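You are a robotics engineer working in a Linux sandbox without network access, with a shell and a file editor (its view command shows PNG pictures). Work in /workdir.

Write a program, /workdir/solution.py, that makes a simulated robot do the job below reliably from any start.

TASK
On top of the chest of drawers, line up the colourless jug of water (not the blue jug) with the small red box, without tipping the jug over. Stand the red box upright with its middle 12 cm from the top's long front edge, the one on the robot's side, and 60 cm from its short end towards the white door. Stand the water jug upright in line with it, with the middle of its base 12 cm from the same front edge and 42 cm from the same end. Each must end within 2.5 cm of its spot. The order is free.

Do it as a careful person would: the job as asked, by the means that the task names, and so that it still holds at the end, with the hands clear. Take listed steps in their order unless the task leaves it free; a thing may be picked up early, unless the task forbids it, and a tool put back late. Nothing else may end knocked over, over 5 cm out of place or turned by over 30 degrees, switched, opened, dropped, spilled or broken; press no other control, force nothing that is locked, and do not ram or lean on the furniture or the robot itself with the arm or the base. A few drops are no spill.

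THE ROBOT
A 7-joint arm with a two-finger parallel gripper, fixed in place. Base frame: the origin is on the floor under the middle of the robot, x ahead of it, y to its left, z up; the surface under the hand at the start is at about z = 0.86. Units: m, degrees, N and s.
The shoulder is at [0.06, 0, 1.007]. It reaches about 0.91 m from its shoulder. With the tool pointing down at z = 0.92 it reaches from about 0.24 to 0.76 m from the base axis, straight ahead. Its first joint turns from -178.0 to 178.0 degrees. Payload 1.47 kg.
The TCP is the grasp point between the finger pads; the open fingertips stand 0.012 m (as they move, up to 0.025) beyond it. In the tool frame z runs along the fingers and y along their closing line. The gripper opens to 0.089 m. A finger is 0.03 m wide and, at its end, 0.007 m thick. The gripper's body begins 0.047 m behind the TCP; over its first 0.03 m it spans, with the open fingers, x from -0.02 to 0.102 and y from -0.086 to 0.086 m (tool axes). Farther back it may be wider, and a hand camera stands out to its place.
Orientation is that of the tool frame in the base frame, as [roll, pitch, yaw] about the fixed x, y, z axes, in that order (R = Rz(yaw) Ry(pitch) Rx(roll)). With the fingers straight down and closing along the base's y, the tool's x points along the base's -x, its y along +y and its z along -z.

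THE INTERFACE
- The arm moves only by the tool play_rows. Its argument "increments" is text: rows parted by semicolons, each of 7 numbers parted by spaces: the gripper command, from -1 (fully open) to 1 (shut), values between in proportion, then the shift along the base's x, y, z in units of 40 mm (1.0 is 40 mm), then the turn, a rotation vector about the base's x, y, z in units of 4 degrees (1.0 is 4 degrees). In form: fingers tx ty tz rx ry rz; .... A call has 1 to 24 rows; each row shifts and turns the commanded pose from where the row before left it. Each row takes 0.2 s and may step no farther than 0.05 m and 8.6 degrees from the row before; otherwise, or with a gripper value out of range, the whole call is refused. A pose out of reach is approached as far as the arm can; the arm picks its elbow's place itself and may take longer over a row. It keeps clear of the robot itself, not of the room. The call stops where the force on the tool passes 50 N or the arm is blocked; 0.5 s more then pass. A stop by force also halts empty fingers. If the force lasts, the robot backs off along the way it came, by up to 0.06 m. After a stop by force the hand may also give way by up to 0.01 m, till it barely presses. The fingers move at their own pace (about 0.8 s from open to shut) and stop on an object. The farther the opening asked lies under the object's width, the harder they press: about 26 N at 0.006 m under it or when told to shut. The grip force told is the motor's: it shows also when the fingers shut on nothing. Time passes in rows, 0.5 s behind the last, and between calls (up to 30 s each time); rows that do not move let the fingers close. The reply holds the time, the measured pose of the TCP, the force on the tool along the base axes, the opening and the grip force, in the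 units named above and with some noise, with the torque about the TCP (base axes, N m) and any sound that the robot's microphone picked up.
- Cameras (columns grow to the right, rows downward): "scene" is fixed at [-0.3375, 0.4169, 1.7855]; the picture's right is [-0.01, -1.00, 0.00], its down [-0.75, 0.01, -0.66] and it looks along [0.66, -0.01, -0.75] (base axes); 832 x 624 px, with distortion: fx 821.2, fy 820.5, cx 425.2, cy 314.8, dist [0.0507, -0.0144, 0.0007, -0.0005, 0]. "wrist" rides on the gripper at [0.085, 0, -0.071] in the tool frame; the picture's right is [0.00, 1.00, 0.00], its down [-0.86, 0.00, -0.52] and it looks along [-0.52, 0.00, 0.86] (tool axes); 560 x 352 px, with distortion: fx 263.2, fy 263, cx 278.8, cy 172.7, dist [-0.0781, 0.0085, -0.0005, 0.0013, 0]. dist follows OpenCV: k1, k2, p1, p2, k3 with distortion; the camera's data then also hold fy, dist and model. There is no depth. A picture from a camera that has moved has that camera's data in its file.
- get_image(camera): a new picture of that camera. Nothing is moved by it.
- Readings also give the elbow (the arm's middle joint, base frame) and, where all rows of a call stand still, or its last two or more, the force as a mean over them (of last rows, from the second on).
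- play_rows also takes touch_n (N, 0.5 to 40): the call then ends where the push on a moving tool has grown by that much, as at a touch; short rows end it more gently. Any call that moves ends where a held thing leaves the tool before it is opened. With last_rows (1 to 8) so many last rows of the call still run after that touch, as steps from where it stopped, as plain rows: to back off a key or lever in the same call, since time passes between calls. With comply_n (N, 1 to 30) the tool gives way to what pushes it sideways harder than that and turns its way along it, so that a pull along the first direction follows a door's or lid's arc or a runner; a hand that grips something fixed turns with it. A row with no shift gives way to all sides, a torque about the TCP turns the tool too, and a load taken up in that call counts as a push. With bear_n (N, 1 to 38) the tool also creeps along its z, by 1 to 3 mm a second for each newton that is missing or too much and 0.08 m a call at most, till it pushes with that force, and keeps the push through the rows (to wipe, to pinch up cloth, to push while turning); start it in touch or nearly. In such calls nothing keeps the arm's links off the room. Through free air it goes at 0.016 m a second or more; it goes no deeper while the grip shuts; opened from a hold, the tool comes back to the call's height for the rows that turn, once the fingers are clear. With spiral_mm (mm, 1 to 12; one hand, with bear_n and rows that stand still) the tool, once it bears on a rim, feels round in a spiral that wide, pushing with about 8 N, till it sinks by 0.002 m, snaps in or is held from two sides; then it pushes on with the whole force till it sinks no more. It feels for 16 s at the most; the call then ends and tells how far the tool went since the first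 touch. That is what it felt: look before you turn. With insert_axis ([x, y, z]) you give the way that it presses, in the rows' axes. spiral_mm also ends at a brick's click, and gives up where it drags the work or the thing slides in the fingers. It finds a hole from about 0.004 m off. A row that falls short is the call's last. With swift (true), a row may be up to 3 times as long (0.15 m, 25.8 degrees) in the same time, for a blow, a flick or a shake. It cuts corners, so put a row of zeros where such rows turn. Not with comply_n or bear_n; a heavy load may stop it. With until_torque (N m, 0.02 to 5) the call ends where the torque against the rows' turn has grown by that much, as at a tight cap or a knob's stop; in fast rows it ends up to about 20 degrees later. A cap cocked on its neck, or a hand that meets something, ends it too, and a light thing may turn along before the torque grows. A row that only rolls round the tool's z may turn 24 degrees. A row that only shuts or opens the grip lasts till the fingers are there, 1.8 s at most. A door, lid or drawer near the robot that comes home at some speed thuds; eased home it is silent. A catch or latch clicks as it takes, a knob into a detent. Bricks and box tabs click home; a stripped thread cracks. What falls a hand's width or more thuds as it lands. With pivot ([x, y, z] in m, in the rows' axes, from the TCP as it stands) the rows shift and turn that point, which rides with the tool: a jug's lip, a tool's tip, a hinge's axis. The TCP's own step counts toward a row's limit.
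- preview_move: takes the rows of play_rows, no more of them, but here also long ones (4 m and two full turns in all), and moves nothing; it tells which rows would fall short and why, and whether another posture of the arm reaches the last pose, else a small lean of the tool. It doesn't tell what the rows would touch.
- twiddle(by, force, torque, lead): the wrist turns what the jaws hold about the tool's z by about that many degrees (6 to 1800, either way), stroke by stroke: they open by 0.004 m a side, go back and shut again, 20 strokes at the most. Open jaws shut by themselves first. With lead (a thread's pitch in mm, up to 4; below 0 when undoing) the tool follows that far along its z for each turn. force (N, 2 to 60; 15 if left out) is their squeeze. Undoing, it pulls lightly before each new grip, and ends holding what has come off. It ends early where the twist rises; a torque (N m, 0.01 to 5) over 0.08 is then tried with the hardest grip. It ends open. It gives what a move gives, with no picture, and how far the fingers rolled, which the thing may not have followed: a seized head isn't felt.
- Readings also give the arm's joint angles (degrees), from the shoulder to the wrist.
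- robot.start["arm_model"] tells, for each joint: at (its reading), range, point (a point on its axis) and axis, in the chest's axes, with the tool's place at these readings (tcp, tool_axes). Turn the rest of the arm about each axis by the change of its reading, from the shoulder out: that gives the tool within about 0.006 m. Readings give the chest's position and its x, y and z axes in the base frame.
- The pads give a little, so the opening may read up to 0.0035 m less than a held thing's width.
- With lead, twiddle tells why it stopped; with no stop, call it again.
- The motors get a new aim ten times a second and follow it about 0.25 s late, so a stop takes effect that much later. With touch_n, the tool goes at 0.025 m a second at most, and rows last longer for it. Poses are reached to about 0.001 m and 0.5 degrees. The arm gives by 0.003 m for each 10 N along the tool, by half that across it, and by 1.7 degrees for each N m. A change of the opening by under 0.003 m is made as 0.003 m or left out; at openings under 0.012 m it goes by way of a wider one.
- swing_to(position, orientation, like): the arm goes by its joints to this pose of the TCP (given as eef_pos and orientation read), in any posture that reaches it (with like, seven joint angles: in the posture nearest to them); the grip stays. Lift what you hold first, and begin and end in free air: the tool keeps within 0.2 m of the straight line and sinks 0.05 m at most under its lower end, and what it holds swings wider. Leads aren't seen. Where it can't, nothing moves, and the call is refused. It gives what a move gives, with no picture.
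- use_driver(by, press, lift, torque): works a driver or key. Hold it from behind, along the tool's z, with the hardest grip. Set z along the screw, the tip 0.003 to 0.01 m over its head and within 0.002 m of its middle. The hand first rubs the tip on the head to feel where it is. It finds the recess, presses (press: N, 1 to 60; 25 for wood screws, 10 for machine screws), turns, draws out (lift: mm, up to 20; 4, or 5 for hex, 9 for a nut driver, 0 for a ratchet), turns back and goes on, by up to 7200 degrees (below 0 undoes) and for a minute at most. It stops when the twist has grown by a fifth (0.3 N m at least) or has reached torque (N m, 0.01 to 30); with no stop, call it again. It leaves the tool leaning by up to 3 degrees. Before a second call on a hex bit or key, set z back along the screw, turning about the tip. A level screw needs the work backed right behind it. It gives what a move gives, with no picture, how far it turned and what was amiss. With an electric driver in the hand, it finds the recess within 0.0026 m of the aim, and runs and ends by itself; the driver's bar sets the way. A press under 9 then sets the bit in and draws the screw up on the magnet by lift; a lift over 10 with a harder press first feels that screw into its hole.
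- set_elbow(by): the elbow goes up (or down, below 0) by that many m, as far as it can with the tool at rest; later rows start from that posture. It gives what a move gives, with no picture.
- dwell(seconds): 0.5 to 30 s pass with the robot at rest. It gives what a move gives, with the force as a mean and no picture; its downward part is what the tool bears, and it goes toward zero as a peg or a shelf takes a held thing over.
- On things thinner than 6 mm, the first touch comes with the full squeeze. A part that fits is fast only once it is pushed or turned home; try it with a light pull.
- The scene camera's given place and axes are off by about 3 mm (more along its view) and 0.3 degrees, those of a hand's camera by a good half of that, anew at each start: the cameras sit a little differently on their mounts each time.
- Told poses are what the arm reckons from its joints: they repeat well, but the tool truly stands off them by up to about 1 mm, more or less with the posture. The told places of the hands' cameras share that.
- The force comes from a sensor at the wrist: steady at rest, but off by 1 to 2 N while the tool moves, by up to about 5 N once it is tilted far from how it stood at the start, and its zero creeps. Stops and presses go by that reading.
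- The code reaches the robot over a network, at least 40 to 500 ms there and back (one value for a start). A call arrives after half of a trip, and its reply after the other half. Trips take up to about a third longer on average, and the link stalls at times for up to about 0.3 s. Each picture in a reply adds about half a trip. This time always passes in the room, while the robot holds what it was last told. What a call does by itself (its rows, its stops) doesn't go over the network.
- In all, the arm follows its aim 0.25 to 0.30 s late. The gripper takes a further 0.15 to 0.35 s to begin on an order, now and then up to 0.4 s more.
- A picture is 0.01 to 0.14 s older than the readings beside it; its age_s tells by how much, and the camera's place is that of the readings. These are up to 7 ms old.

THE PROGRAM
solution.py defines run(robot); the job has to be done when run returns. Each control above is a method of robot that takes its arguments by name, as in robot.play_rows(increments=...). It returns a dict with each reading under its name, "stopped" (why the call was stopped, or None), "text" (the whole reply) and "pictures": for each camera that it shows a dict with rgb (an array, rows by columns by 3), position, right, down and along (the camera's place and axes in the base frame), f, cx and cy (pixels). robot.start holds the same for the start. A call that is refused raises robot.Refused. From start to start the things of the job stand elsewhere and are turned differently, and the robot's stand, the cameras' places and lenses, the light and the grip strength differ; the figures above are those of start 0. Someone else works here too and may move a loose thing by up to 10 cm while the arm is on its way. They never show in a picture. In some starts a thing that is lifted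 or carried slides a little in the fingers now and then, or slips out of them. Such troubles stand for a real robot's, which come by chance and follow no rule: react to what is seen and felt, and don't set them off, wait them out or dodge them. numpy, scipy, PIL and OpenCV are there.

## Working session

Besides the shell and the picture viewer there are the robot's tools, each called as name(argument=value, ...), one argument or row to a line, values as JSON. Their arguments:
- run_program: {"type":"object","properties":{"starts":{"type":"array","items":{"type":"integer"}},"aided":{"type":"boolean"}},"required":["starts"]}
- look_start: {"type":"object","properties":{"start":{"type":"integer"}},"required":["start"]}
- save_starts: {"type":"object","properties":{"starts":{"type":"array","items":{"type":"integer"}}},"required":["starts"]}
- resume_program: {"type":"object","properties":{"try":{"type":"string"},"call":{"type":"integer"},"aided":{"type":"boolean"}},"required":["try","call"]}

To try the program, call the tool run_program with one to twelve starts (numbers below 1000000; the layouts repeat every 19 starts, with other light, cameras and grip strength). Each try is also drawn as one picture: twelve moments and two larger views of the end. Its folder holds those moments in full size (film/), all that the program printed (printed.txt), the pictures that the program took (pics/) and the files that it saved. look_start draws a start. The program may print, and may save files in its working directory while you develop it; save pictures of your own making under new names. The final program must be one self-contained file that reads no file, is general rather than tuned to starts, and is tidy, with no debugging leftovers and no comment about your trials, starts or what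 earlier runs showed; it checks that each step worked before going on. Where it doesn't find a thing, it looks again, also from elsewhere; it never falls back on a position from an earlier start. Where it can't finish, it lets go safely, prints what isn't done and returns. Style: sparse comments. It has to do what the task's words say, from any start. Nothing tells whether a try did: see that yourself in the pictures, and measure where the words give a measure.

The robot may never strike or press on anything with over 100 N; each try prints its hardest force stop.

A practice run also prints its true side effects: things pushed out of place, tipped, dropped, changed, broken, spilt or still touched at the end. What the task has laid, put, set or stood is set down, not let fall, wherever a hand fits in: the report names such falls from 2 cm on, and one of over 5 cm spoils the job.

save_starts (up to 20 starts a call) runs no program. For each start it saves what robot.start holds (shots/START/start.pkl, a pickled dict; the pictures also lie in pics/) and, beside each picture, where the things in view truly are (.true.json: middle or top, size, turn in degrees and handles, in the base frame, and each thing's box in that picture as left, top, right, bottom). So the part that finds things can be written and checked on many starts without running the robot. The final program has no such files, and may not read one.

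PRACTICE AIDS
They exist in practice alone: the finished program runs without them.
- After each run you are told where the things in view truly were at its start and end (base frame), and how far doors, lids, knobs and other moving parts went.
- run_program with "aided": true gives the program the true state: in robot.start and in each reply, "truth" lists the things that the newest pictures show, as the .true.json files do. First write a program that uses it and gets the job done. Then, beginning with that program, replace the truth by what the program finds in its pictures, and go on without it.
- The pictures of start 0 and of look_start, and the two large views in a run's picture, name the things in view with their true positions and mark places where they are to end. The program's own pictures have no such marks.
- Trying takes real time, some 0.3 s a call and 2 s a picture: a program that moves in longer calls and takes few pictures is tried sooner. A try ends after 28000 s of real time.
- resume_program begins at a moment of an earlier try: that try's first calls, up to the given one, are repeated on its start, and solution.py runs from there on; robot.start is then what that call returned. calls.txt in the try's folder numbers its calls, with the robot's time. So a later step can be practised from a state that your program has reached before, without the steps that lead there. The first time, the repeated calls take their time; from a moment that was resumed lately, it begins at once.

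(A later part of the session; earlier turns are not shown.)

```bash
cd /workdir/dev; ls; wc -l part1.py part2.py tracer.py; cat build.sh; cat part1.py
```

```text
build.sh
common.py
core.py
m_a.png
m_b.png
m_c.png
m_w.png
mont.py
part1.py
part2.py
rect.py
sheet.py
stats.py
summ.py
t_box.py
t_cal.py
t_cal2.py
t_ev.py
t_eval.py
t_find.py
t_mask.py
t_rough.py
tracer.py
z.png
zoom.py
  339 part1.py
  415 part2.py
   62 tracer.py
  816 total
cd /workdir/dev; (cat part1.py; echo; echo; cat part2.py) > core.py; cat core.py tracer.py > ../solution.py; python3 -c "import core"
"""Line up the water jug with the red box on top of the chest of drawers."""
from dataclasses import dataclass

import cv2
import numpy as np
from scipy.optimize import least_squares
from scipy.spatial.transform import Rotation

BOX, JUG, BLUE = "red box", "water jug", "blue jug"
SPOTS = {BOX: (0.60, 0.12), JUG: (0.42, 0.12)}  # from the door end, from the front edge

TOP_Z, TOP_LENGTH, TOP_DEPTH = 0.86, 0.92, 0.42
BOX_WIDTH, BOX_HEIGHT, BOX_ROUNDING = 0.051, 0.037, 0.006
RIM_RADIUS, RIM_HEIGHT, WALL_SLOPE, HANDLE_REACH = 0.051, 0.135, 3.5, 0.095

SHOULDER = np.array([0.06, 0.0, 1.007])
WRIST_BACK, WRIST_OFFSET, WRIST_REACH = 0.247, 0.076, 0.632

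FULL_OPENING, ROW_TIME = 0.089, 0.2
TOOL_DOWN = Rotation.from_euler("xyz", [180, 0, 180], degrees=True)

TRAVEL_HEIGHT, HOVER, LIFT, LEG = 0.20, 0.06, 0.015, 0.10
VIEW_HEIGHT = {BOX: 0.20, JUG: 0.235}
SURVEY = ((0.14, 0.28, 0.0), (0.38, 0.33, 10.0), (0.62, 0.32, 20.0))  # from the door end, height, pitch
BOX_GRASP_HEIGHT, JUG_GRASP_DEPTH = 0.028, 0.018
OPENING = {BOX: FULL_OPENING, JUG: 0.044}
SQUEEZE = {BOX: BOX_WIDTH - 0.007, JUG: 0.0}
HELD_OPENING = {BOX: (0.046, 0.057), JUG: (0.002, 0.011)}
MAX_SLIDE, ROUNDS = 0.012, 8

UP = np.array([0.0, 0.0, 1.0])


def heading(degrees):
    a = np.radians(degrees)
    return np.stack([np.cos(a), np.sin(a), np.zeros_like(a)], -1)


def bearing(vector):
    return np.degrees(np.arctan2(vector[1], vector[0]))


def wrap(degrees, period=360):
    return (degrees + period / 2) % period - period / 2


def gap(a, b):
    return float(np.hypot(*(a[:2] - b[:2])))


@dataclass
class Top:
    """Front corner at the door end, and the bearing from the front edge to the wall."""
    corner: np.ndarray
    facing: float

    @property
    def axes(self):
        # Seen from the chest's front, the white door is on the right.
        return np.array([heading(self.facing + 90), heading(self.facing), UP])

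    def point(self, along, inward, up=0.0):
        return self.corner + np.stack(np.broadcast_arrays(along, inward, up), -1) @ self.axes

    def local(self, points):
        return (points - self.corner) @ self.axes.T

    def holds(self, point):
        along, inward, _ = self.local(point)
        return 0 < along < TOP_LENGTH and 0 < inward < TOP_DEPTH


@dataclass
class Thing:
    """Middle of the base, and the bearing of a jug's handle or the box's clasp."""
    base: np.ndarray
    turn: float
    turn_seen: bool


class Picture:
    def __init__(self, data, hiding=()):
        self.origin = np.array(data["position"], float)
        self.axes = np.array([data["right"], data["down"], data["along"]], float)
        self.focal = np.array([data["f"], data.get("fy", data["f"])], float)
        self.centre = np.array([data["cx"], data["cy"]], float)
        self.dist = data.get("dist", np.zeros(5))
        smooth = cv2.GaussianBlur(np.asarray(data["rgb"], np.float32), (0, 0), 0.7)
        self.red, self.green, self.blue = cv2.split(np.log(smooth + 4))
        warmth = self.red - self.blue
        self.warmth = warmth - np.median(warmth[self.blue >= np.percentile(self.blue, 80)])
        self.clear = np.zeros(warmth.shape, np.uint8)
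        self.clear[2:-2, 2:-2] = 1
        for corners in hiding:
            outline = cv2.convexHull(self.project(corners).astype(np.int32))
            cv2.fillConvexPoly(self.clear, outline, 0)

    def project(self, points):
        q = (points - self.origin) @ self.axes.T
        x, y = np.moveaxis(q[..., :2] / np.maximum(q[..., 2:], 1e-3), -1, 0)
        k1, k2, p1, p2, k3 = self.dist
        r = np.minimum(x * x + y * y, 2.0)
        scale = 1 + r * (k1 + r * (k2 + r * k3))
        bent = np.stack([x * scale + 2 * p1 * x * y + p2 * (r + 2 * x * x),
                         y * scale + 2 * p2 * x * y + p1 * (r + 2 * y * y)], -1)
        pixels = np.clip(bent * self.focal + self.centre, -9999, 9999)
        return np.where(q[..., 2:] > 0, pixels, -9999)

    def sample(self, channel, points):
        """Values of a channel at a 2-D array of points, and whether each is in view."""
        pixels = self.project(points).astype(np.float32)
        values = cv2.remap(channel, pixels, None, cv2.INTER_LINEAR, borderMode=cv2.BORDER_REPLICATE)
        return values, cv2.remap(self.clear, pixels, None, cv2.INTER_NEAREST) > 0

    def at_height(self, points, z):
        """Where the lines of sight through the points cross the height z."""
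        rays = points - self.origin
        return self.origin + rays * (z - self.origin[2]) / rays[..., 2:]


def rough_top(pictures):
    """Fit the top's outline to where the pictures show wood ending."""
    cell = 0.01
    steps = np.arange(-1.4, 1.4, cell)
    x, y = np.meshgrid(steps, steps)
    wood = np.zeros(x.shape, np.float32)
    for picture in pictures:
        warmth, seen = picture.sample(picture.warmth, np.dstack([x, y, np.full_like(x, TOP_Z)]))
        wood += np.clip((warmth - 0.3) / 0.1, -1, 1) * seen
    length, depth = round(TOP_LENGTH / cell), round(TOP_DEPTH / cell)
    along, inward = np.meshgrid(steps, steps[steps > 0])

    def sums(values, columns, rows):
        return cv2.boxFilter(values, -1, (columns, rows), anchor=(0, 0), normalize=False,
                             borderType=cv2.BORDER_CONSTANT)

    best, found = 0.0, None
    for facing in np.arange(-180.0, 180.0, 1.5):
        frame = Top(TOP_Z * UP, facing)
        cells = ((frame.point(along, inward)[..., :2] - steps[0]) / cell).astype(np.float32)
        turned = np.clip(cv2.remap(wood, cells, None, cv2.INTER_LINEAR), -1, 1)
        score = 0.02 * sums(turned, length, depth)
        for axis, span, line in ((0, depth, (length, 1)), (1, length, (1, depth))):
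            before, after = np.roll(turned, 1, axis), np.roll(turned, -1, axis)
            score += sums(np.maximum(np.minimum(after, -before), 0), *line)
            score += np.roll(sums(np.maximum(np.minimum(before, -after), 0), *line), -span, axis)
        score = score[:-depth, :-length]
        k = np.unravel_index(score.argmax(), score.shape)
        if score[k] > best:
            best, found = score[k], Top(frame.point(along[k], inward[k]), facing)
    return found if best > 80 else None


EDGES = {"front": (1, 0.0, -1), "back": (1, TOP_DEPTH, 1), "door": (0, 0.0, -1), "far": (0, TOP_LENGTH, 1)}


def edge_points(picture, top, edge, reach):
    """Points where wood ends against something brighter. The chest's sides are wood too,
    so an edge is only used when the camera looks out over it."""
    axis, place, outward = EDGES[edge]
    if (top.local(picture.origin)[axis] - place) * outward > -0.05:
        return np.empty((0, 3))
    side = 8
    across = np.arange(-reach - side * 0.001, reach + side * 0.001, 0.001)
    run = np.arange(0.02, (TOP_DEPTH, TOP_LENGTH)[axis] - 0.02, 0.01)
    grid = np.meshgrid(place + outward * across, run)
    points = top.point(grid[axis], grid[1 - axis])
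    blue, seen = picture.sample(picture.blue, points)
    warmth, _ = picture.sample(picture.warmth, points)
    fall = -np.gradient(cv2.GaussianBlur(warmth, (9, 1), 1.5), axis=1)
    rows, k = np.arange(len(run)), side + fall[:, side:-side].argmax(1)
    inside, outside = (rows, k - side), (rows, k + side)
    good = (seen[inside] & seen[outside] & (warmth[inside] > 0.2) & (warmth[inside] - warmth[outside] > 0.2)
            & (blue[outside] - blue[inside] > 0.3))
    return points[rows, k][good]


def fit_top(pictures, top):
    """Refine the top from its edges; None unless the front edge and the door end fit."""
    for reach in (0.06, 0.02, 0.01):
        marks = [(picture, edge, edge_points(picture, top, edge, reach)) for picture in pictures for edge in EDGES]

        def misses(p):
            trial = Top(p[:3], p[3])
            return [trial.local(picture.at_height(points, p[2]))[:, EDGES[edge][0]] - EDGES[edge][1]
                    for picture, edge, points in marks]

        p = least_squares(lambda p: np.concatenate([*misses(p), [p[2] - top.corner[2]]]),
                          [*top.corner, top.facing], loss="cauchy", f_scale=reach / 6, x_scale=[1, 1, 1, 100]).x
        top = Top(p[:3], p[3])
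    fitting = dict.fromkeys(EDGES, 0)
    for (_, edge, _), miss in zip(marks, misses(p)):
        fitting[edge] += np.sum(abs(miss) < 0.004)
    return top if fitting["front"] >= 20 and fitting["door"] >= 10 else None


def fit_box(picture, outline, guess, free_height):
    """Fit a rounded cuboid to a red outline by their extents in all directions."""
    directions = heading(np.arange(0.0, 360, 7.5))[:, :2]
    extents = outline @ directions.T
    tips = outline[extents.argmax(0)]
    open_view = cv2.erode(picture.clear, np.ones((5, 5), np.uint8))[tips[:, 1], tips[:, 0]] > 0
    if open_view.mean() < (0.25 if free_height else 0.6):
        return None
    directions, extents = directions[open_view], extents.max(0)[open_view] + 0.5
    half = BOX_WIDTH / 2 - BOX_ROUNDING
    metres = (guess - picture.origin) @ picture.axes[2] / picture.focal[0]

    def misses(p):
        ring = p[:3] + half * np.sqrt(2) * heading(p[3] + np.arange(45, 360, 90))
        corners = np.vstack([ring + BOX_ROUNDING * UP, ring + (BOX_HEIGHT - BOX_ROUNDING) * UP])
        rounding = BOX_ROUNDING * picture.focal[0] / ((corners - picture.origin) @ picture.axes[2])
        model = (picture.project(corners) @ directions.T + rounding[:, None]).max(0)
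        return np.append((model - extents) * metres, (p[2] - guess[2]) * (0.05 if free_height else 10))

    fit = min((least_squares(misses, [*guess, turn], loss="soft_l1", f_scale=0.001, x_scale=[1, 1, 1, 1000])
               for turn in (0.0, 30.0, 60.0)), key=lambda fit: fit.cost)
    return fit.x if np.sqrt(np.mean(fit.fun ** 2)) < 0.0012 + 0.6 * metres else None


def find_box(picture, top, held_at=None):
    mask = (picture.red + picture.blue - 2 * picture.green > 0.33) & (picture.red - picture.green > 0.3)
    mask = cv2.morphologyEx(mask.astype(np.uint8) & picture.clear, cv2.MORPH_OPEN, np.ones((3, 3), np.uint8))
    mask = cv2.morphologyEx(mask, cv2.MORPH_CLOSE, np.ones((5, 5), np.uint8))
    outlines = cv2.findContours(mask, cv2.RETR_EXTERNAL, cv2.CHAIN_APPROX_NONE)[0]
    for outline in sorted(outlines, key=cv2.contourArea, reverse=True)[:3]:
        outline = outline[:, 0]
        ray = np.append((outline.mean(0) - picture.centre) / picture.focal, 1) @ picture.axes
        guess = picture.at_height(picture.origin + ray, top.corner[2] + BOX_HEIGHT / 2) - BOX_HEIGHT / 2 * UP
        if held_at is not None:
            guess = held_at
        if len(outline) < 24 or not top.holds(guess):
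            continue
        p = fit_box(picture, outline, guess, held_at is not None)
        if p is None:
            continue
        sides = p[3] + np.arange(0, 360, 90)
        out, across, up = (a.ravel()[:, None] for a in np.meshgrid(
            BOX_WIDTH / 2 + np.linspace(0, 0.004, 3), np.linspace(-0.004, 0.004, 5), np.linspace(0.024, 0.034, 6)))
        patches = np.array([p[:3] + out * heading(s) + across * heading(s + 90) + up * UP for s in sides])
        gold, seen = picture.sample(2 * picture.green - picture.blue, patches)
        gold = np.percentile(np.where(seen, gold, 0), 90, axis=1)
        around, seen = picture.sample(2 * picture.green - picture.blue, p[:3] + 0.06 * heading(np.arange(0.0, 360, 5))[None])
        wood = np.percentile(around[seen], 70) if seen.any() else np.inf
        DBG['gold'] = gold - wood
        return Thing(p[:3], wrap(sides[gold.argmax()]), bool(gold.max() > max(wood + 0.15, np.sort(gold)[-2] + 0.2)))
    return None


def fit_rim(picture, channel, centre, free_height=False):
    """Fit the rim to a thin bright line near centre; gives its middle and the share of it that was seen."""
    spokes = heading(np.arange(0.0, 360, 4))
    rows, side = np.arange(len(spokes)), 8
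    for reach in (0.012, 0.005):
        radii = RIM_RADIUS + np.arange(-reach - side * 0.0005, reach + side * 0.0005, 0.0005)
        points = centre + spokes[:, None] * radii[:, None]
        values, seen = picture.sample(channel, points)
        values = cv2.GaussianBlur(values, (7, 1), 1.5)
        middle, before, after = np.s_[:, side:-side], np.s_[:, :-2 * side], np.s_[:, 2 * side:]
        ridge = (values[middle] - np.maximum(values[before], values[after])) * (seen[before] & seen[after])
        k = ridge.argmax(1)
        marks = points[rows, k + side][ridge[rows, k] > 0.07]
        if len(marks) < 12:
            return centre, 0.0

        def misses(p):
            radial = np.hypot(*(picture.at_height(marks, p[2]) - p)[:, :2].T) - RIM_RADIUS
            return np.append(radial, (p[2] - centre[2]) * 0.02)

        count = 3 if free_height else 2
        fit = least_squares(lambda p: misses(np.append(p, centre[count:])), centre[:count], loss="cauchy", f_scale=reach / 6)
        centre = np.append(fit.x, centre[count:])
    return centre, float(np.sum(abs(fit.fun[:-1]) < 0.0015) / len(spokes))


def find_handle(picture, channel, rim):
    """Bearing of a jug's handle, and whether it stood out."""
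    turns = np.arange(0.0, 360, 3)
    out = np.array([0.058, 0.065, 0.072, 0.079, 0.084, 0.085, 0.085, 0.085, 0.085])[:, None]
    down = np.array([0.012, 0.012, 0.012, 0.014, 0.022, 0.032, 0.042, 0.052, 0.062])[:, None]
    line = rim + heading(turns)[:, None] * out - down * UP
    sight = line - picture.origin
    across = np.cross(np.gradient(line, axis=1), sight)
    across *= 0.011 / np.linalg.norm(across, axis=-1, keepdims=True)
    (middle, seen), (left, _), (right, _) = (picture.sample(channel, line + s * across) for s in (0, 1, -1))
    score = (np.clip(middle - (left + right) / 2, -0.2, 0.6) * seen).mean(1)
    turn = turns[score.argmax()]
    rival = score[abs(wrap(turns - turn)) > 20].max()
    DBG['handle'] = score.max(), rival
    return wrap(turn), bool(score.max() > max(0.25, 1.6 * rival))


def find_jug(picture, top, name):
    """The water jug has a white rim, the other jug a blue one."""
    channel = picture.red if name == JUG else 0.7 * picture.blue - 1.2 * picture.red
    cell = 0.002
    points = top.point(*np.meshgrid(np.arange(-0.04, TOP_LENGTH + 0.04, cell),
                                    np.arange(-0.04, TOP_DEPTH + 0.04, cell)), RIM_HEIGHT)
    values, seen = picture.sample(channel, points)
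    ridge = cv2.morphologyEx(values, cv2.MORPH_TOPHAT, cv2.getStructuringElement(cv2.MORPH_ELLIPSE, (7, 7)))
    ridge = np.clip(ridge - 0.05, 0, 0.25) * seen
    radius = np.hypot(*np.mgrid[-32:33, -32:33]) * cell - RIM_RADIUS
    ring, flanks = abs(radius) < 0.0025, abs(abs(radius) - 0.008) < 0.0025
    votes = cv2.filter2D(ridge, -1, ring / ring.sum() - 0.7 * flanks / flanks.sum(), borderType=cv2.BORDER_CONSTANT)
    found = []
    for _ in range(3):
        row, column = np.unravel_index(votes.argmax(), votes.shape)
        cv2.circle(votes, (int(column), int(row)), 10, -1.0, -1)
        rim, share = fit_rim(picture, channel, points[row, column])
        if share > 0 and top.holds(rim):
            circle = rim + RIM_RADIUS * heading(np.arange(0.0, 360, 4))[None]
            (red, seen), (blue, _) = picture.sample(picture.red, circle), picture.sample(picture.blue, circle)
            found.append((share, rim, np.median(red[seen]), np.median((blue - red)[seen])))
    DBG['jug'] = found
    if not found:
        return None
    share, rim, _, _ = max(found, key=lambda f: f[0])
    if share < 0.4:
        return None
    return Thing(rim - RIM_HEIGHT * UP, *find_handle(picture, channel, rim))


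def finger_corners(position, rotation, opening):
    """Corners of boxes around each finger and its link, a little too large."""
    inner = opening / 2 - 0.0005
    tip = 0.026 - 0.013 * (opening / 0.089) ** 2
    shapes = [[(x, inner + y, z) for x in (-0.016, 0.016) for y, z in outline] for outline in (
        ((0, tip), (0.009, tip), (0.018, -0.02), (0, -0.04)),
        ((0, -0.02), (0.022, -0.018), (0.050, -0.05), (0, -0.05)))]
    return [position + rotation.apply(np.array(shape) * [1, side, 1]) for shape in shapes for side in (1, -1)]


def arm_corners(position, rotation, elbow):
    """Corners of boxes around the upper arm, the forearm and the hand."""
    cube = np.array([(x, y, z) for x in (-1, 1) for y in (-1, 1) for z in (-1, 1)]) * 0.055
    joints = [SHOULDER, elbow, position - rotation.apply(WRIST_BACK * UP), position - rotation.apply(0.04 * UP)]
    return [np.vstack([a + cube, b + cube]) for a, b in zip(joints, joints[1:])]

DBG = {}
```

```bash
cd /workdir/dev; cat part2.py; cat tracer.py
```

```text
class Trouble(Exception):
    """A step did not work out."""


@dataclass
class Pose:
    """A TCP pose: the tool hangs down, its camera looks along yaw, then it leans by roll and pitch."""
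    position: np.ndarray
    yaw: float
    roll: float = 0.0
    pitch: float = 0.0

    @property
    def angles(self):
        return np.array([self.yaw, self.roll, self.pitch])

    @property
    def rotation(self):
        return Rotation.from_euler("ZXY", self.angles, degrees=True) * TOOL_DOWN

    def moved(self, by):
        return Pose(self.position + by, *self.angles)

    def at_z(self, z):
        return self.moved((z - self.position[2]) * UP)

    def wrist_turn(self):
        """About what the last joint reads here."""
        return bearing(self.position - SHOULDER) - 180 - self.yaw

    def unwound(self):
        return Pose(self.position, self.yaw + self.wrist_turn() - wrap(self.wrist_turn()), self.roll, self.pitch)

    def in_reach(self):
        axis = self.rotation.apply(UP)
        wrist = self.position - WRIST_BACK * axis - SHOULDER
        return np.hypot(wrist @ axis, np.linalg.norm(np.cross(wrist, axis)) - WRIST_OFFSET) < WRIST_REACH

    def drawn_in(self):
        pose, inward = self, -0.005 * heading(bearing(self.position - SHOULDER))
        while not pose.in_reach() and gap(pose.position, SHOULDER) > 0.3:
            pose = pose.moved(inward)
        return pose

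    def raised(self, z):
        """Straight above this pose: at z, or as near to it as the arm gets."""
        while z > self.position[2] and not self.at_z(z).in_reach():
            z -= 0.005
        return self.at_z(max(z, self.position[2]))


class Arm:
    def __init__(self, robot):
        self.robot, self.state, self.grip = robot, robot.start, -1.0

    @property
    def pose(self):
        rotation = Rotation.from_euler("xyz", self.state["orientation"], degrees=True)
        pose = Pose(np.array(self.state["eef_pos"]), *(rotation * TOOL_DOWN.inv()).as_euler("ZXY", degrees=True))
        pose.yaw += 360 * round((pose.wrist_turn() - self.state["joint angles"][6]) / 360)
        return pose

    @property
    def opening(self):
        return self.state["gripper_width"]

    def play(self, rows, **options):
        text = ";".join(" ".join(f"{value:.4f}" for value in (self.grip, *row)) for row in rows)
        self.state = self.robot.play_rows(increments=text, **options)

    def set_opening(self, width):
        self.grip = float(np.clip(1 - 2 * width / FULL_OPENING, -1, 1))
        self.play(np.zeros((3, 6)))

    def load(self):
        self.play(np.zeros((3, 6)))
        return -self.state["wrist_force"][2]

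    def glide(self, goal, speed=0.2, **options):
        """Go straight to goal with a soft start and stop; tells whether the tool got there unhindered."""
        start = self.pose
        shift, turn = goal.position - start.position, goal.angles - start.angles
        rows = max(np.linalg.norm(shift) / (speed * ROW_TIME), np.linalg.norm(turn) / 7)
        pieces = int(rows // 22) + 1
        count = int(np.ceil(rows / pieces)) + 2
        pace = np.minimum(1, np.minimum(np.arange(count) + 1, count - np.arange(count)) / 3)
        done = np.append(0, np.cumsum(pace) / pace.sum())
        for piece in range(pieces):
            poses = [Pose(start.position + f * shift, *(start.angles + f * turn)) for f in (piece + done) / pieces]
            self.play([[*(b.position - a.position) / 0.04, *(b.rotation * a.rotation.inv()).as_rotvec(degrees=True) / 4]
                       for a, b in zip(poses, poses[1:])], **options)
            if self.state["stopped"]:
                return False
        here = self.pose
        return np.linalg.norm(here.position - goal.position) < 0.005 and max(abs(here.angles - goal.angles)) < 3

    def go(self, goal, speed=0.2, **options):
        if not self.glide(goal, speed, **options):
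            raise Trouble(self.state["stopped"] or "the arm fell short")

    def picture(self, camera, pictures=None):
        data = (pictures or self.robot.get_image(camera=camera)["pictures"])[camera]
        pose = self.pose
        if camera == "wrist":
            return Picture(data, finger_corners(pose.position, pose.rotation, self.opening))
        return Picture(data, arm_corners(pose.position, pose.rotation, np.array(self.state["elbow"])))


def columns(name, thing):
    """A thing as upright cylinders: x, y, z of the upper end, radius."""
    if name == BOX:
        return [[*thing.base + BOX_HEIGHT * UP, BOX_WIDTH * 0.71]]
    rim = thing.base + RIM_HEIGHT * UP
    if not thing.turn_seen:
        return [[*rim, HANDLE_REACH]]
    return [[*rim, RIM_RADIUS + 0.002]] + [[*rim + out * heading(thing.turn), 0.012] for out in (0.065, 0.083)]


def hand_balls(pose, opening):
    """The hand as balls: x, y, z, radius."""
    half = opening / 2
    balls = [(0, side * y, z, r) for side in (1, -1) for y, z, r in (
        (half, 0.005, 0.017), (half + 0.008, -0.022, 0.020), (half + 0.018, -0.050, 0.025), (0.062, -0.075, 0.026))]
    balls += [(0, 0, -0.09, 0.045), (0.088, 0, -0.073, 0.027), (0.06, 0, -0.11, 0.03),
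              (-0.04, 0, -0.125, 0.04), (0, 0, -0.17, 0.06), (0, 0, -0.25, 0.07)]
    balls = np.array(balls)
    return np.column_stack([pose.position + pose.rotation.apply(balls[:, :3]), balls[:, 3]])


class Job:
    def __init__(self, robot):
        self.arm = Arm(robot)
        self.top = None
        self.things = {}
        self.held = None

    def spot(self, name):
        return self.top.point(*SPOTS[name])

    def note(self, picture, rough=False):
        """Update what is known from a picture; returns the things that it shows."""
        seen = {}
        for name in (BOX, JUG, BLUE):
            if name == self.held:
                continue
            thing = find_box(picture, self.top) if name == BOX else find_jug(picture, self.top, name)
            if thing is None:
                continue
            known = self.things.get(name)
            if known and gap(known.base, thing.base) < (0.025 if rough else 0.01):
                if rough:
                    thing = known
                elif known.turn_seen and not thing.turn_seen:
                    turn = known.turn + (wrap(thing.turn - known.turn, 90) if name == BOX else 0)
                    thing = Thing(thing.base, turn, True)
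            seen[name] = self.things[name] = thing
        return seen

    def look(self, camera="wrist"):
        return self.note(self.arm.picture(camera), rough=camera != "wrist")

    def travel(self, goal):
        """Up, across above the jugs, and down."""
        safe = (self.top.corner[2] if self.top else TOP_Z) + TRAVEL_HEIGHT
        start, end = self.arm.pose.raised(safe), goal.raised(safe)
        stops = [pose.at_z(max(safe, pose.position[2])).drawn_in() for pose in (start, end)]
        for pose in (start, *stops, end, goal):
            here = self.arm.pose
            if np.linalg.norm(pose.position - here.position) > 0.004 or max(abs(pose.angles - here.angles)) > 2:
                self.arm.go(pose)

    def visit(self, along, inward, up, pitch=0.0, turn=0.0):
        """Bring the open hand over the top, with its camera looking towards the door end."""
        if self.arm.opening < FULL_OPENING - 0.005:
            self.arm.set_opening(FULL_OPENING)
        place = self.top.point(along, np.clip(inward, 0.06, TOP_DEPTH - 0.13), TRAVEL_HEIGHT)
        pose = Pose(place, self.top.facing - 90 + turn, 0.0, pitch).unwound()
        self.travel(pose.raised(self.top.corner[2] + up).drawn_in())

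    def measure_top(self):
        pictures = [self.arm.picture(camera, self.arm.state["pictures"]) for camera in ("scene", "wrist")]
        first = pictures[0]
        for attempt in range(4):
            self.top = rough_top(pictures)
            if self.top is None:
                pose = self.arm.pose
                self.travel(Pose(pose.position, pose.yaw - 60).unwound().raised(TOP_Z + 0.35))
                pictures += [self.arm.picture("scene"), self.arm.picture("wrist")]
                continue
            views = []
            for along, up, pitch in SURVEY:
                self.visit(along + (0, 0.05, -0.05, 0.1)[attempt], 0.15, up, pitch)
                views.append(self.arm.picture("wrist"))
            pictures += views
            self.top = fit_top(views, rough_top(pictures) or self.top)
            if self.top:
                self.note(first, rough=True)
                for picture in views:
                    self.note(picture)
                return
        raise Trouble("the edges of the top were not found")

    def search(self, name):
        self.things.pop(name, None)
        if name in self.look("scene"):
            return
        for inward, turn in ((0.15, 0.0), (0.28, 0.0), (0.15, -90.0)):
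            for along in (0.75, 0.55, 0.35, 0.15):
                self.visit(along, inward, 0.32, 15.0, turn)
                if name in self.look() or name in self.look("scene"):
                    return
        raise Trouble(f"the {name} was not found")

    def locate(self, name):
        """Look at the thing from straight above it."""
        for turn in (0.0, 0.0, -45.0, -90.0, 0.0):
            if name not in self.things:
                self.search(name)
            expected = self.things[name].base
            self.visit(*self.top.local(expected)[:2], VIEW_HEIGHT[name], turn=turn)
            thing = self.look().get(name)
            if thing is None:
                self.search(name)
            elif gap(thing.base, expected) < 0.04 and (thing.turn_seen or name == BOX):
                return thing
        raise Trouble(f"no clear view of the {name}")

    def room(self, name, balls, shifts):
        """For each shift of the balls, their distance to the wall and the other things."""
        centres = balls[:, :3] + shifts[:, None]
        room = TOP_DEPTH - self.top.local(centres)[..., 1]
        for other, thing in self.things.items():
            for x, y, z, radius in columns(other, thing) if other != name else ():
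                aside = np.hypot(centres[..., 0] - x, centres[..., 1] - y) - radius
                above = centres[..., 2] - z
                room = np.minimum(room, np.where(above > 0, np.hypot(np.maximum(aside, 0), above), aside))
        return (room - balls[:, 3]).min(1)

    def grasps(self, name):
        """Possible grasps with their drawbacks: the box by two sides, the jug by its wall."""
        thing = self.things[name]
        for pitch in (0.0, 8.0, -8.0, 16.0, -16.0):
            if name == BOX:
                for turn in (0, 90, 180, 270):
                    on_clasp = thing.turn_seen and turn % 180
                    place = thing.base + (BOX_GRASP_HEIGHT + 0.0003 * abs(pitch)) * UP
                    yield Pose(place, thing.turn + turn, 0.0, pitch), abs(pitch) / 4 + (5 if on_clasp else 0)
                continue
            for turn in range(0, 360, 15):
                spoke = self.top.facing + turn
                if abs(wrap(spoke - thing.turn)) < 60:
                    continue
                radius = RIM_RADIUS - 0.0015 - JUG_GRASP_DEPTH * np.tan(np.radians(WALL_SLOPE))
                place = thing.base + radius * heading(spoke) + (RIM_HEIGHT - JUG_GRASP_DEPTH) * UP
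                for side in (1, -1):
                    yield Pose(place, spoke + 90 * side, WALL_SLOPE * side, pitch), abs(pitch) / 4 + abs(turn - 180) / 180

    def choose_grasp(self, name):
        shift = self.spot(name) - self.things[name].base
        ends = np.array([0 * shift, shift])
        options = []
        for pose, cost in self.grasps(name):
            pose = pose.unwound()
            hovers = [pose.moved(end + HOVER * UP) for end in ends]
            if all(hover.in_reach() and abs(hover.wrist_turn()) < 158 for hover in hovers):
                room = self.room(name, hand_balls(pose, OPENING[name]), ends).min()
                if room > 0.003:
                    cost += abs(pose.yaw - self.arm.pose.yaw) / 180 + 400 * max(0, 0.025 - room)
                    options.append((cost, pose))
        if not options:
            raise Trouble(f"no room to take the {name}")
        return min(options, key=lambda option: option[0])[1]

    def route(self, name):
        """The shortest way to the spot, with one bend at most, that keeps clear; as places of the thing's base."""
        thing, spot = self.things[name], self.spot(name)
        carried = np.array(columns(name, thing))
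        carried[:, 2] = thing.base[2]
        balls = np.vstack([carried, hand_balls(self.arm.pose, OPENING[name])])
        bends = self.top.point(*np.meshgrid(np.arange(0.08, TOP_LENGTH - 0.07, 0.04),
                                            np.arange(0.07, TOP_DEPTH - 0.07, 0.03))).reshape(-1, 3)
        first, last = self.room(name, balls, np.array([thing.base, spot]) - thing.base)
        options = []
        for way in [[thing.base, spot]] + [[thing.base, bend, spot] for bend in bends]:
            legs = list(zip(way, way[1:]))
            places = np.vstack([np.linspace(a, b, int(gap(a, b) / 0.01) + 2) for a, b in legs])
            room = self.room(name, balls, places - thing.base)
            if room.min() > min(0.008, first - 0.002) and last > 0:
                cost = sum(gap(a, b) for a, b in legs) + 0.03 * len(legs) + np.maximum(0, 0.03 - room).sum()
                options.append((cost, way))
        if not options:
            raise Trouble(f"the way of the {name} is blocked")
        way = min(options, key=lambda option: option[0])[1]
        return [place for a, b in zip(way, way[1:]) for place in np.linspace(a, b, int(gap(a, b) / LEG) + 2)[1:]]

    def offset_in_hand(self, name, expected):
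        """Where the thing's base is from the TCP, seen from close by; None if it isn't about where expected."""
        picture, tcp = self.arm.picture("wrist"), self.arm.pose.position
        if name == BOX:
            box = find_box(picture, self.top, tcp + expected)
            return box and box.base - tcp
        rim, share = fit_rim(picture, picture.red, tcp + expected + RIM_HEIGHT * UP, free_height=True)
        DBG['share'] = share
        return rim - RIM_HEIGHT * UP - tcp if share > 0.2 else None

    def approach(self, name):
        """Get the open fingers round the thing, following it if it is moved meanwhile."""
        arm = self.arm
        self.locate(name)
        for _ in range(4):
            planned, grasp = self.things[name], self.choose_grasp(name)
            if abs(arm.opening - OPENING[name]) > 0.005:
                arm.set_opening(OPENING[name])
            self.travel(grasp.moved(HOVER * UP))
            thing = self.look().get(name)
            if thing is None:
                raise Trouble(f"the {name} is no longer there")
            twist = wrap(thing.turn - planned.turn, 90 if name == BOX else 360)
            if gap(thing.base, planned.base) < 0.008 and abs(twist) < (6 if name == BOX else 15):
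                break
        else:
            raise Trouble(f"the {name} does not stay put")
        grasp = grasp.moved(thing.base - planned.base)
        grasp.yaw += twist if name == BOX else 0
        if self.room(name, hand_balls(grasp, OPENING[name]), np.zeros((1, 3)))[0] < 0:
            raise Trouble(f"something now stands too near the {name}")
        arm.go(grasp.moved((HOVER - 0.008) * UP))
        arm.go(grasp, 0.025, touch_n=5)
        expected = thing.base - arm.pose.position
        offset = self.offset_in_hand(name, expected)
        if offset is None or gap(offset, expected) > 0.008:
            raise Trouble(f"the {name} is not between the fingers")
        return offset

    def check_hold(self, name):
        narrowest, widest = HELD_OPENING[name]
        if not narrowest < self.arm.opening < widest:
            raise Trouble(f"the {name} is not held")

    def carry(self, name):
        """Take the thing, carry it low to its spot and check the hold on the way."""
        arm = self.arm
        offset = self.approach(name)
        way = self.route(name)
        empty = arm.load()
        self.held = name
        arm.set_opening(SQUEEZE[name])
        self.check_hold(name)
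        grasp = arm.pose
        first = offset = self.offset_in_hand(name, offset)
        if first is None:
            raise Trouble(f"the {name} is not seen in the fingers")
        for place in [grasp.position + first] + way:
            goal = grasp.moved(place - offset - grasp.position).at_z(grasp.position[2] + LIFT + first[2] - offset[2])
            arm.go(goal, 0.03 if gap(goal.position, arm.pose.position) < 0.01 else 0.08)
            self.check_hold(name)
            offset = self.offset_in_hand(name, offset)
            if offset is None or np.linalg.norm(offset - first) > MAX_SLIDE:
                raise Trouble(f"the {name} has slid in the fingers")
            self.things[name].base = self.top.point(*self.top.local(arm.pose.position + offset)[:2])
            if name == JUG and arm.load() - empty < 1.5:
                raise Trouble("the jug's weight is not on the hand")

    def let_go(self):
        """Set down what is held, open the fingers and draw the hand straight up."""
        arm, name = self.arm, self.held
        if name:
            lowest = self.top.corner[2] + (BOX_GRASP_HEIGHT if name == BOX else RIM_HEIGHT - JUG_GRASP_DEPTH) - 0.004
            if arm.opening > HELD_OPENING[name][0]:
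                arm.glide(arm.pose.at_z(lowest), 0.012, touch_n=4)
            arm.set_opening(OPENING[name])
            self.held = None
        safe = (self.top.corner[2] if self.top else TOP_Z) + TRAVEL_HEIGHT
        if arm.pose.position[2] < safe - 0.005:
            arm.glide(arm.pose.raised(safe), 0.08)

    def misses(self):
        """How far each thing stands from its spot, seen with the hand clear of both."""
        self.visit(SPOTS[BOX][0] - 0.04, SPOTS[BOX][1], 0.3)
        seen = self.look()
        for name in SPOTS:
            if name not in seen:
                seen[name] = self.locate(name)
        return {name: gap(seen[name].base, self.spot(name)) for name in SPOTS}

    def attempt(self, name):
        try:
            self.carry(name)
        except (Trouble, self.arm.robot.Refused) as trouble:
            print(f"Moving the {name}: {trouble}.")
        self.let_go()

    def work(self):
        self.measure_top()
        wanted = [BOX, JUG]
        for round_ in range(ROUNDS):
            for name in wanted:
                self.attempt(name)
            misses = self.misses()
            wanted = [name for name in SPOTS if misses[name] > (0.01 if round_ < ROUNDS // 2 else 0.018)]
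            if not wanted:
                break
        return misses


def run(robot):
    job = Job(robot)
    try:
        misses = job.work()
    except (Trouble, robot.Refused) as trouble:
        job.let_go()
        print(f"Not done: the box and the jug are not known to be lined up ({trouble}).")
        return
    for name, miss in misses.items():
        print(f"{'Done' if miss < 0.02 else 'Not done'}: the {name} stands {miss * 100:.1f} cm from its spot.")


import pickle as _pk
_run = run
np.set_printoptions(precision=4, suppress=True, linewidth=200)


def run(robot):
    T = {}
    log = open('trace.txt', 'w')
    pics = []

    def say(*a):
        print(*a, file=log, flush=True)

    def truth(r):
        for t in r.get('truth') or []:
            if t['name'] in ('water jug', 'red ring box', 'jug of bath detergent', 'red ring box lid'):
                k = (t['centre'], t.get('yaw', t.get('now')), t.get('tilt'))
                if T.get(t['name'], {}).get('k') != k and (t['name'] != 'red ring box lid' or abs(t['now']) > 1):
                    say('      TRUE', t['name'], *k)
                t['k'] = k
            T[t['name']] = t

    class P:
        Refused = robot.Refused
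        start = robot.start
        n = 0

        def __getattr__(s, name):
            def f(**kw):
                r = getattr(robot, name)(**kw)
                P.n += 1
                if 'eef_pos' in r:
                    say(P.n, name[:4], r['t'], r['eef_pos'], r['orientation'], 'F', r['wrist_force'], 'T', r['ft_torque'], 'w', r['gripper_width'], r['finger_force'], 'j', r['joint angles'][2], r['joint angles'][6], r['stopped'] or '', [l for l in r['text'].split('\n') if 'sound' in l or 'heard' in l] or '')
                else:
                    say(P.n, name, kw.get('camera'))
                truth(r)
                return r
            return f

    def wrapm(cls, name, after):
        old = getattr(cls, '_' + name, None) or getattr(cls, name)
        setattr(cls, '_' + name, old)

        def new(self, *a, **k):
            r = old(self, *a, **k)
            after(self, r, *a, **k)
            return r
        setattr(cls, name, new)

    def pic(arm, r, camera, pictures=None):
        pics.append(dict(n=P.n, camera=camera, state={k: v for k, v in arm.state.items() if k not in ('pictures', 'truth')}, origin=r.origin, truth=dict(T)))
        _pk.dump(pics, open('pics.pkl', 'wb'))
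    wrapm(Arm, 'picture', pic)
    wrapm(Job, 'note', lambda s, r, *a, **k: say('   seen', {n: (t.base, round(float(t.turn), 1), t.turn_seen) for n, t in r.items()}))
    wrapm(Job, 'measure_top', lambda s, r: say('   TOP', s.top.corner, s.top.facing))
    wrapm(Job, 'choose_grasp', lambda s, r, n: say('   grasp', n, r))
    wrapm(Job, 'route', lambda s, r, n: say('   route', len(r)))
    wrapm(Job, 'offset_in_hand', lambda s, r, n, e: say('   inhand', n, r, 'exp', e, DBG.get('share') if n == JUG else ''))
    truth(robot.start)
    _run(P())
```

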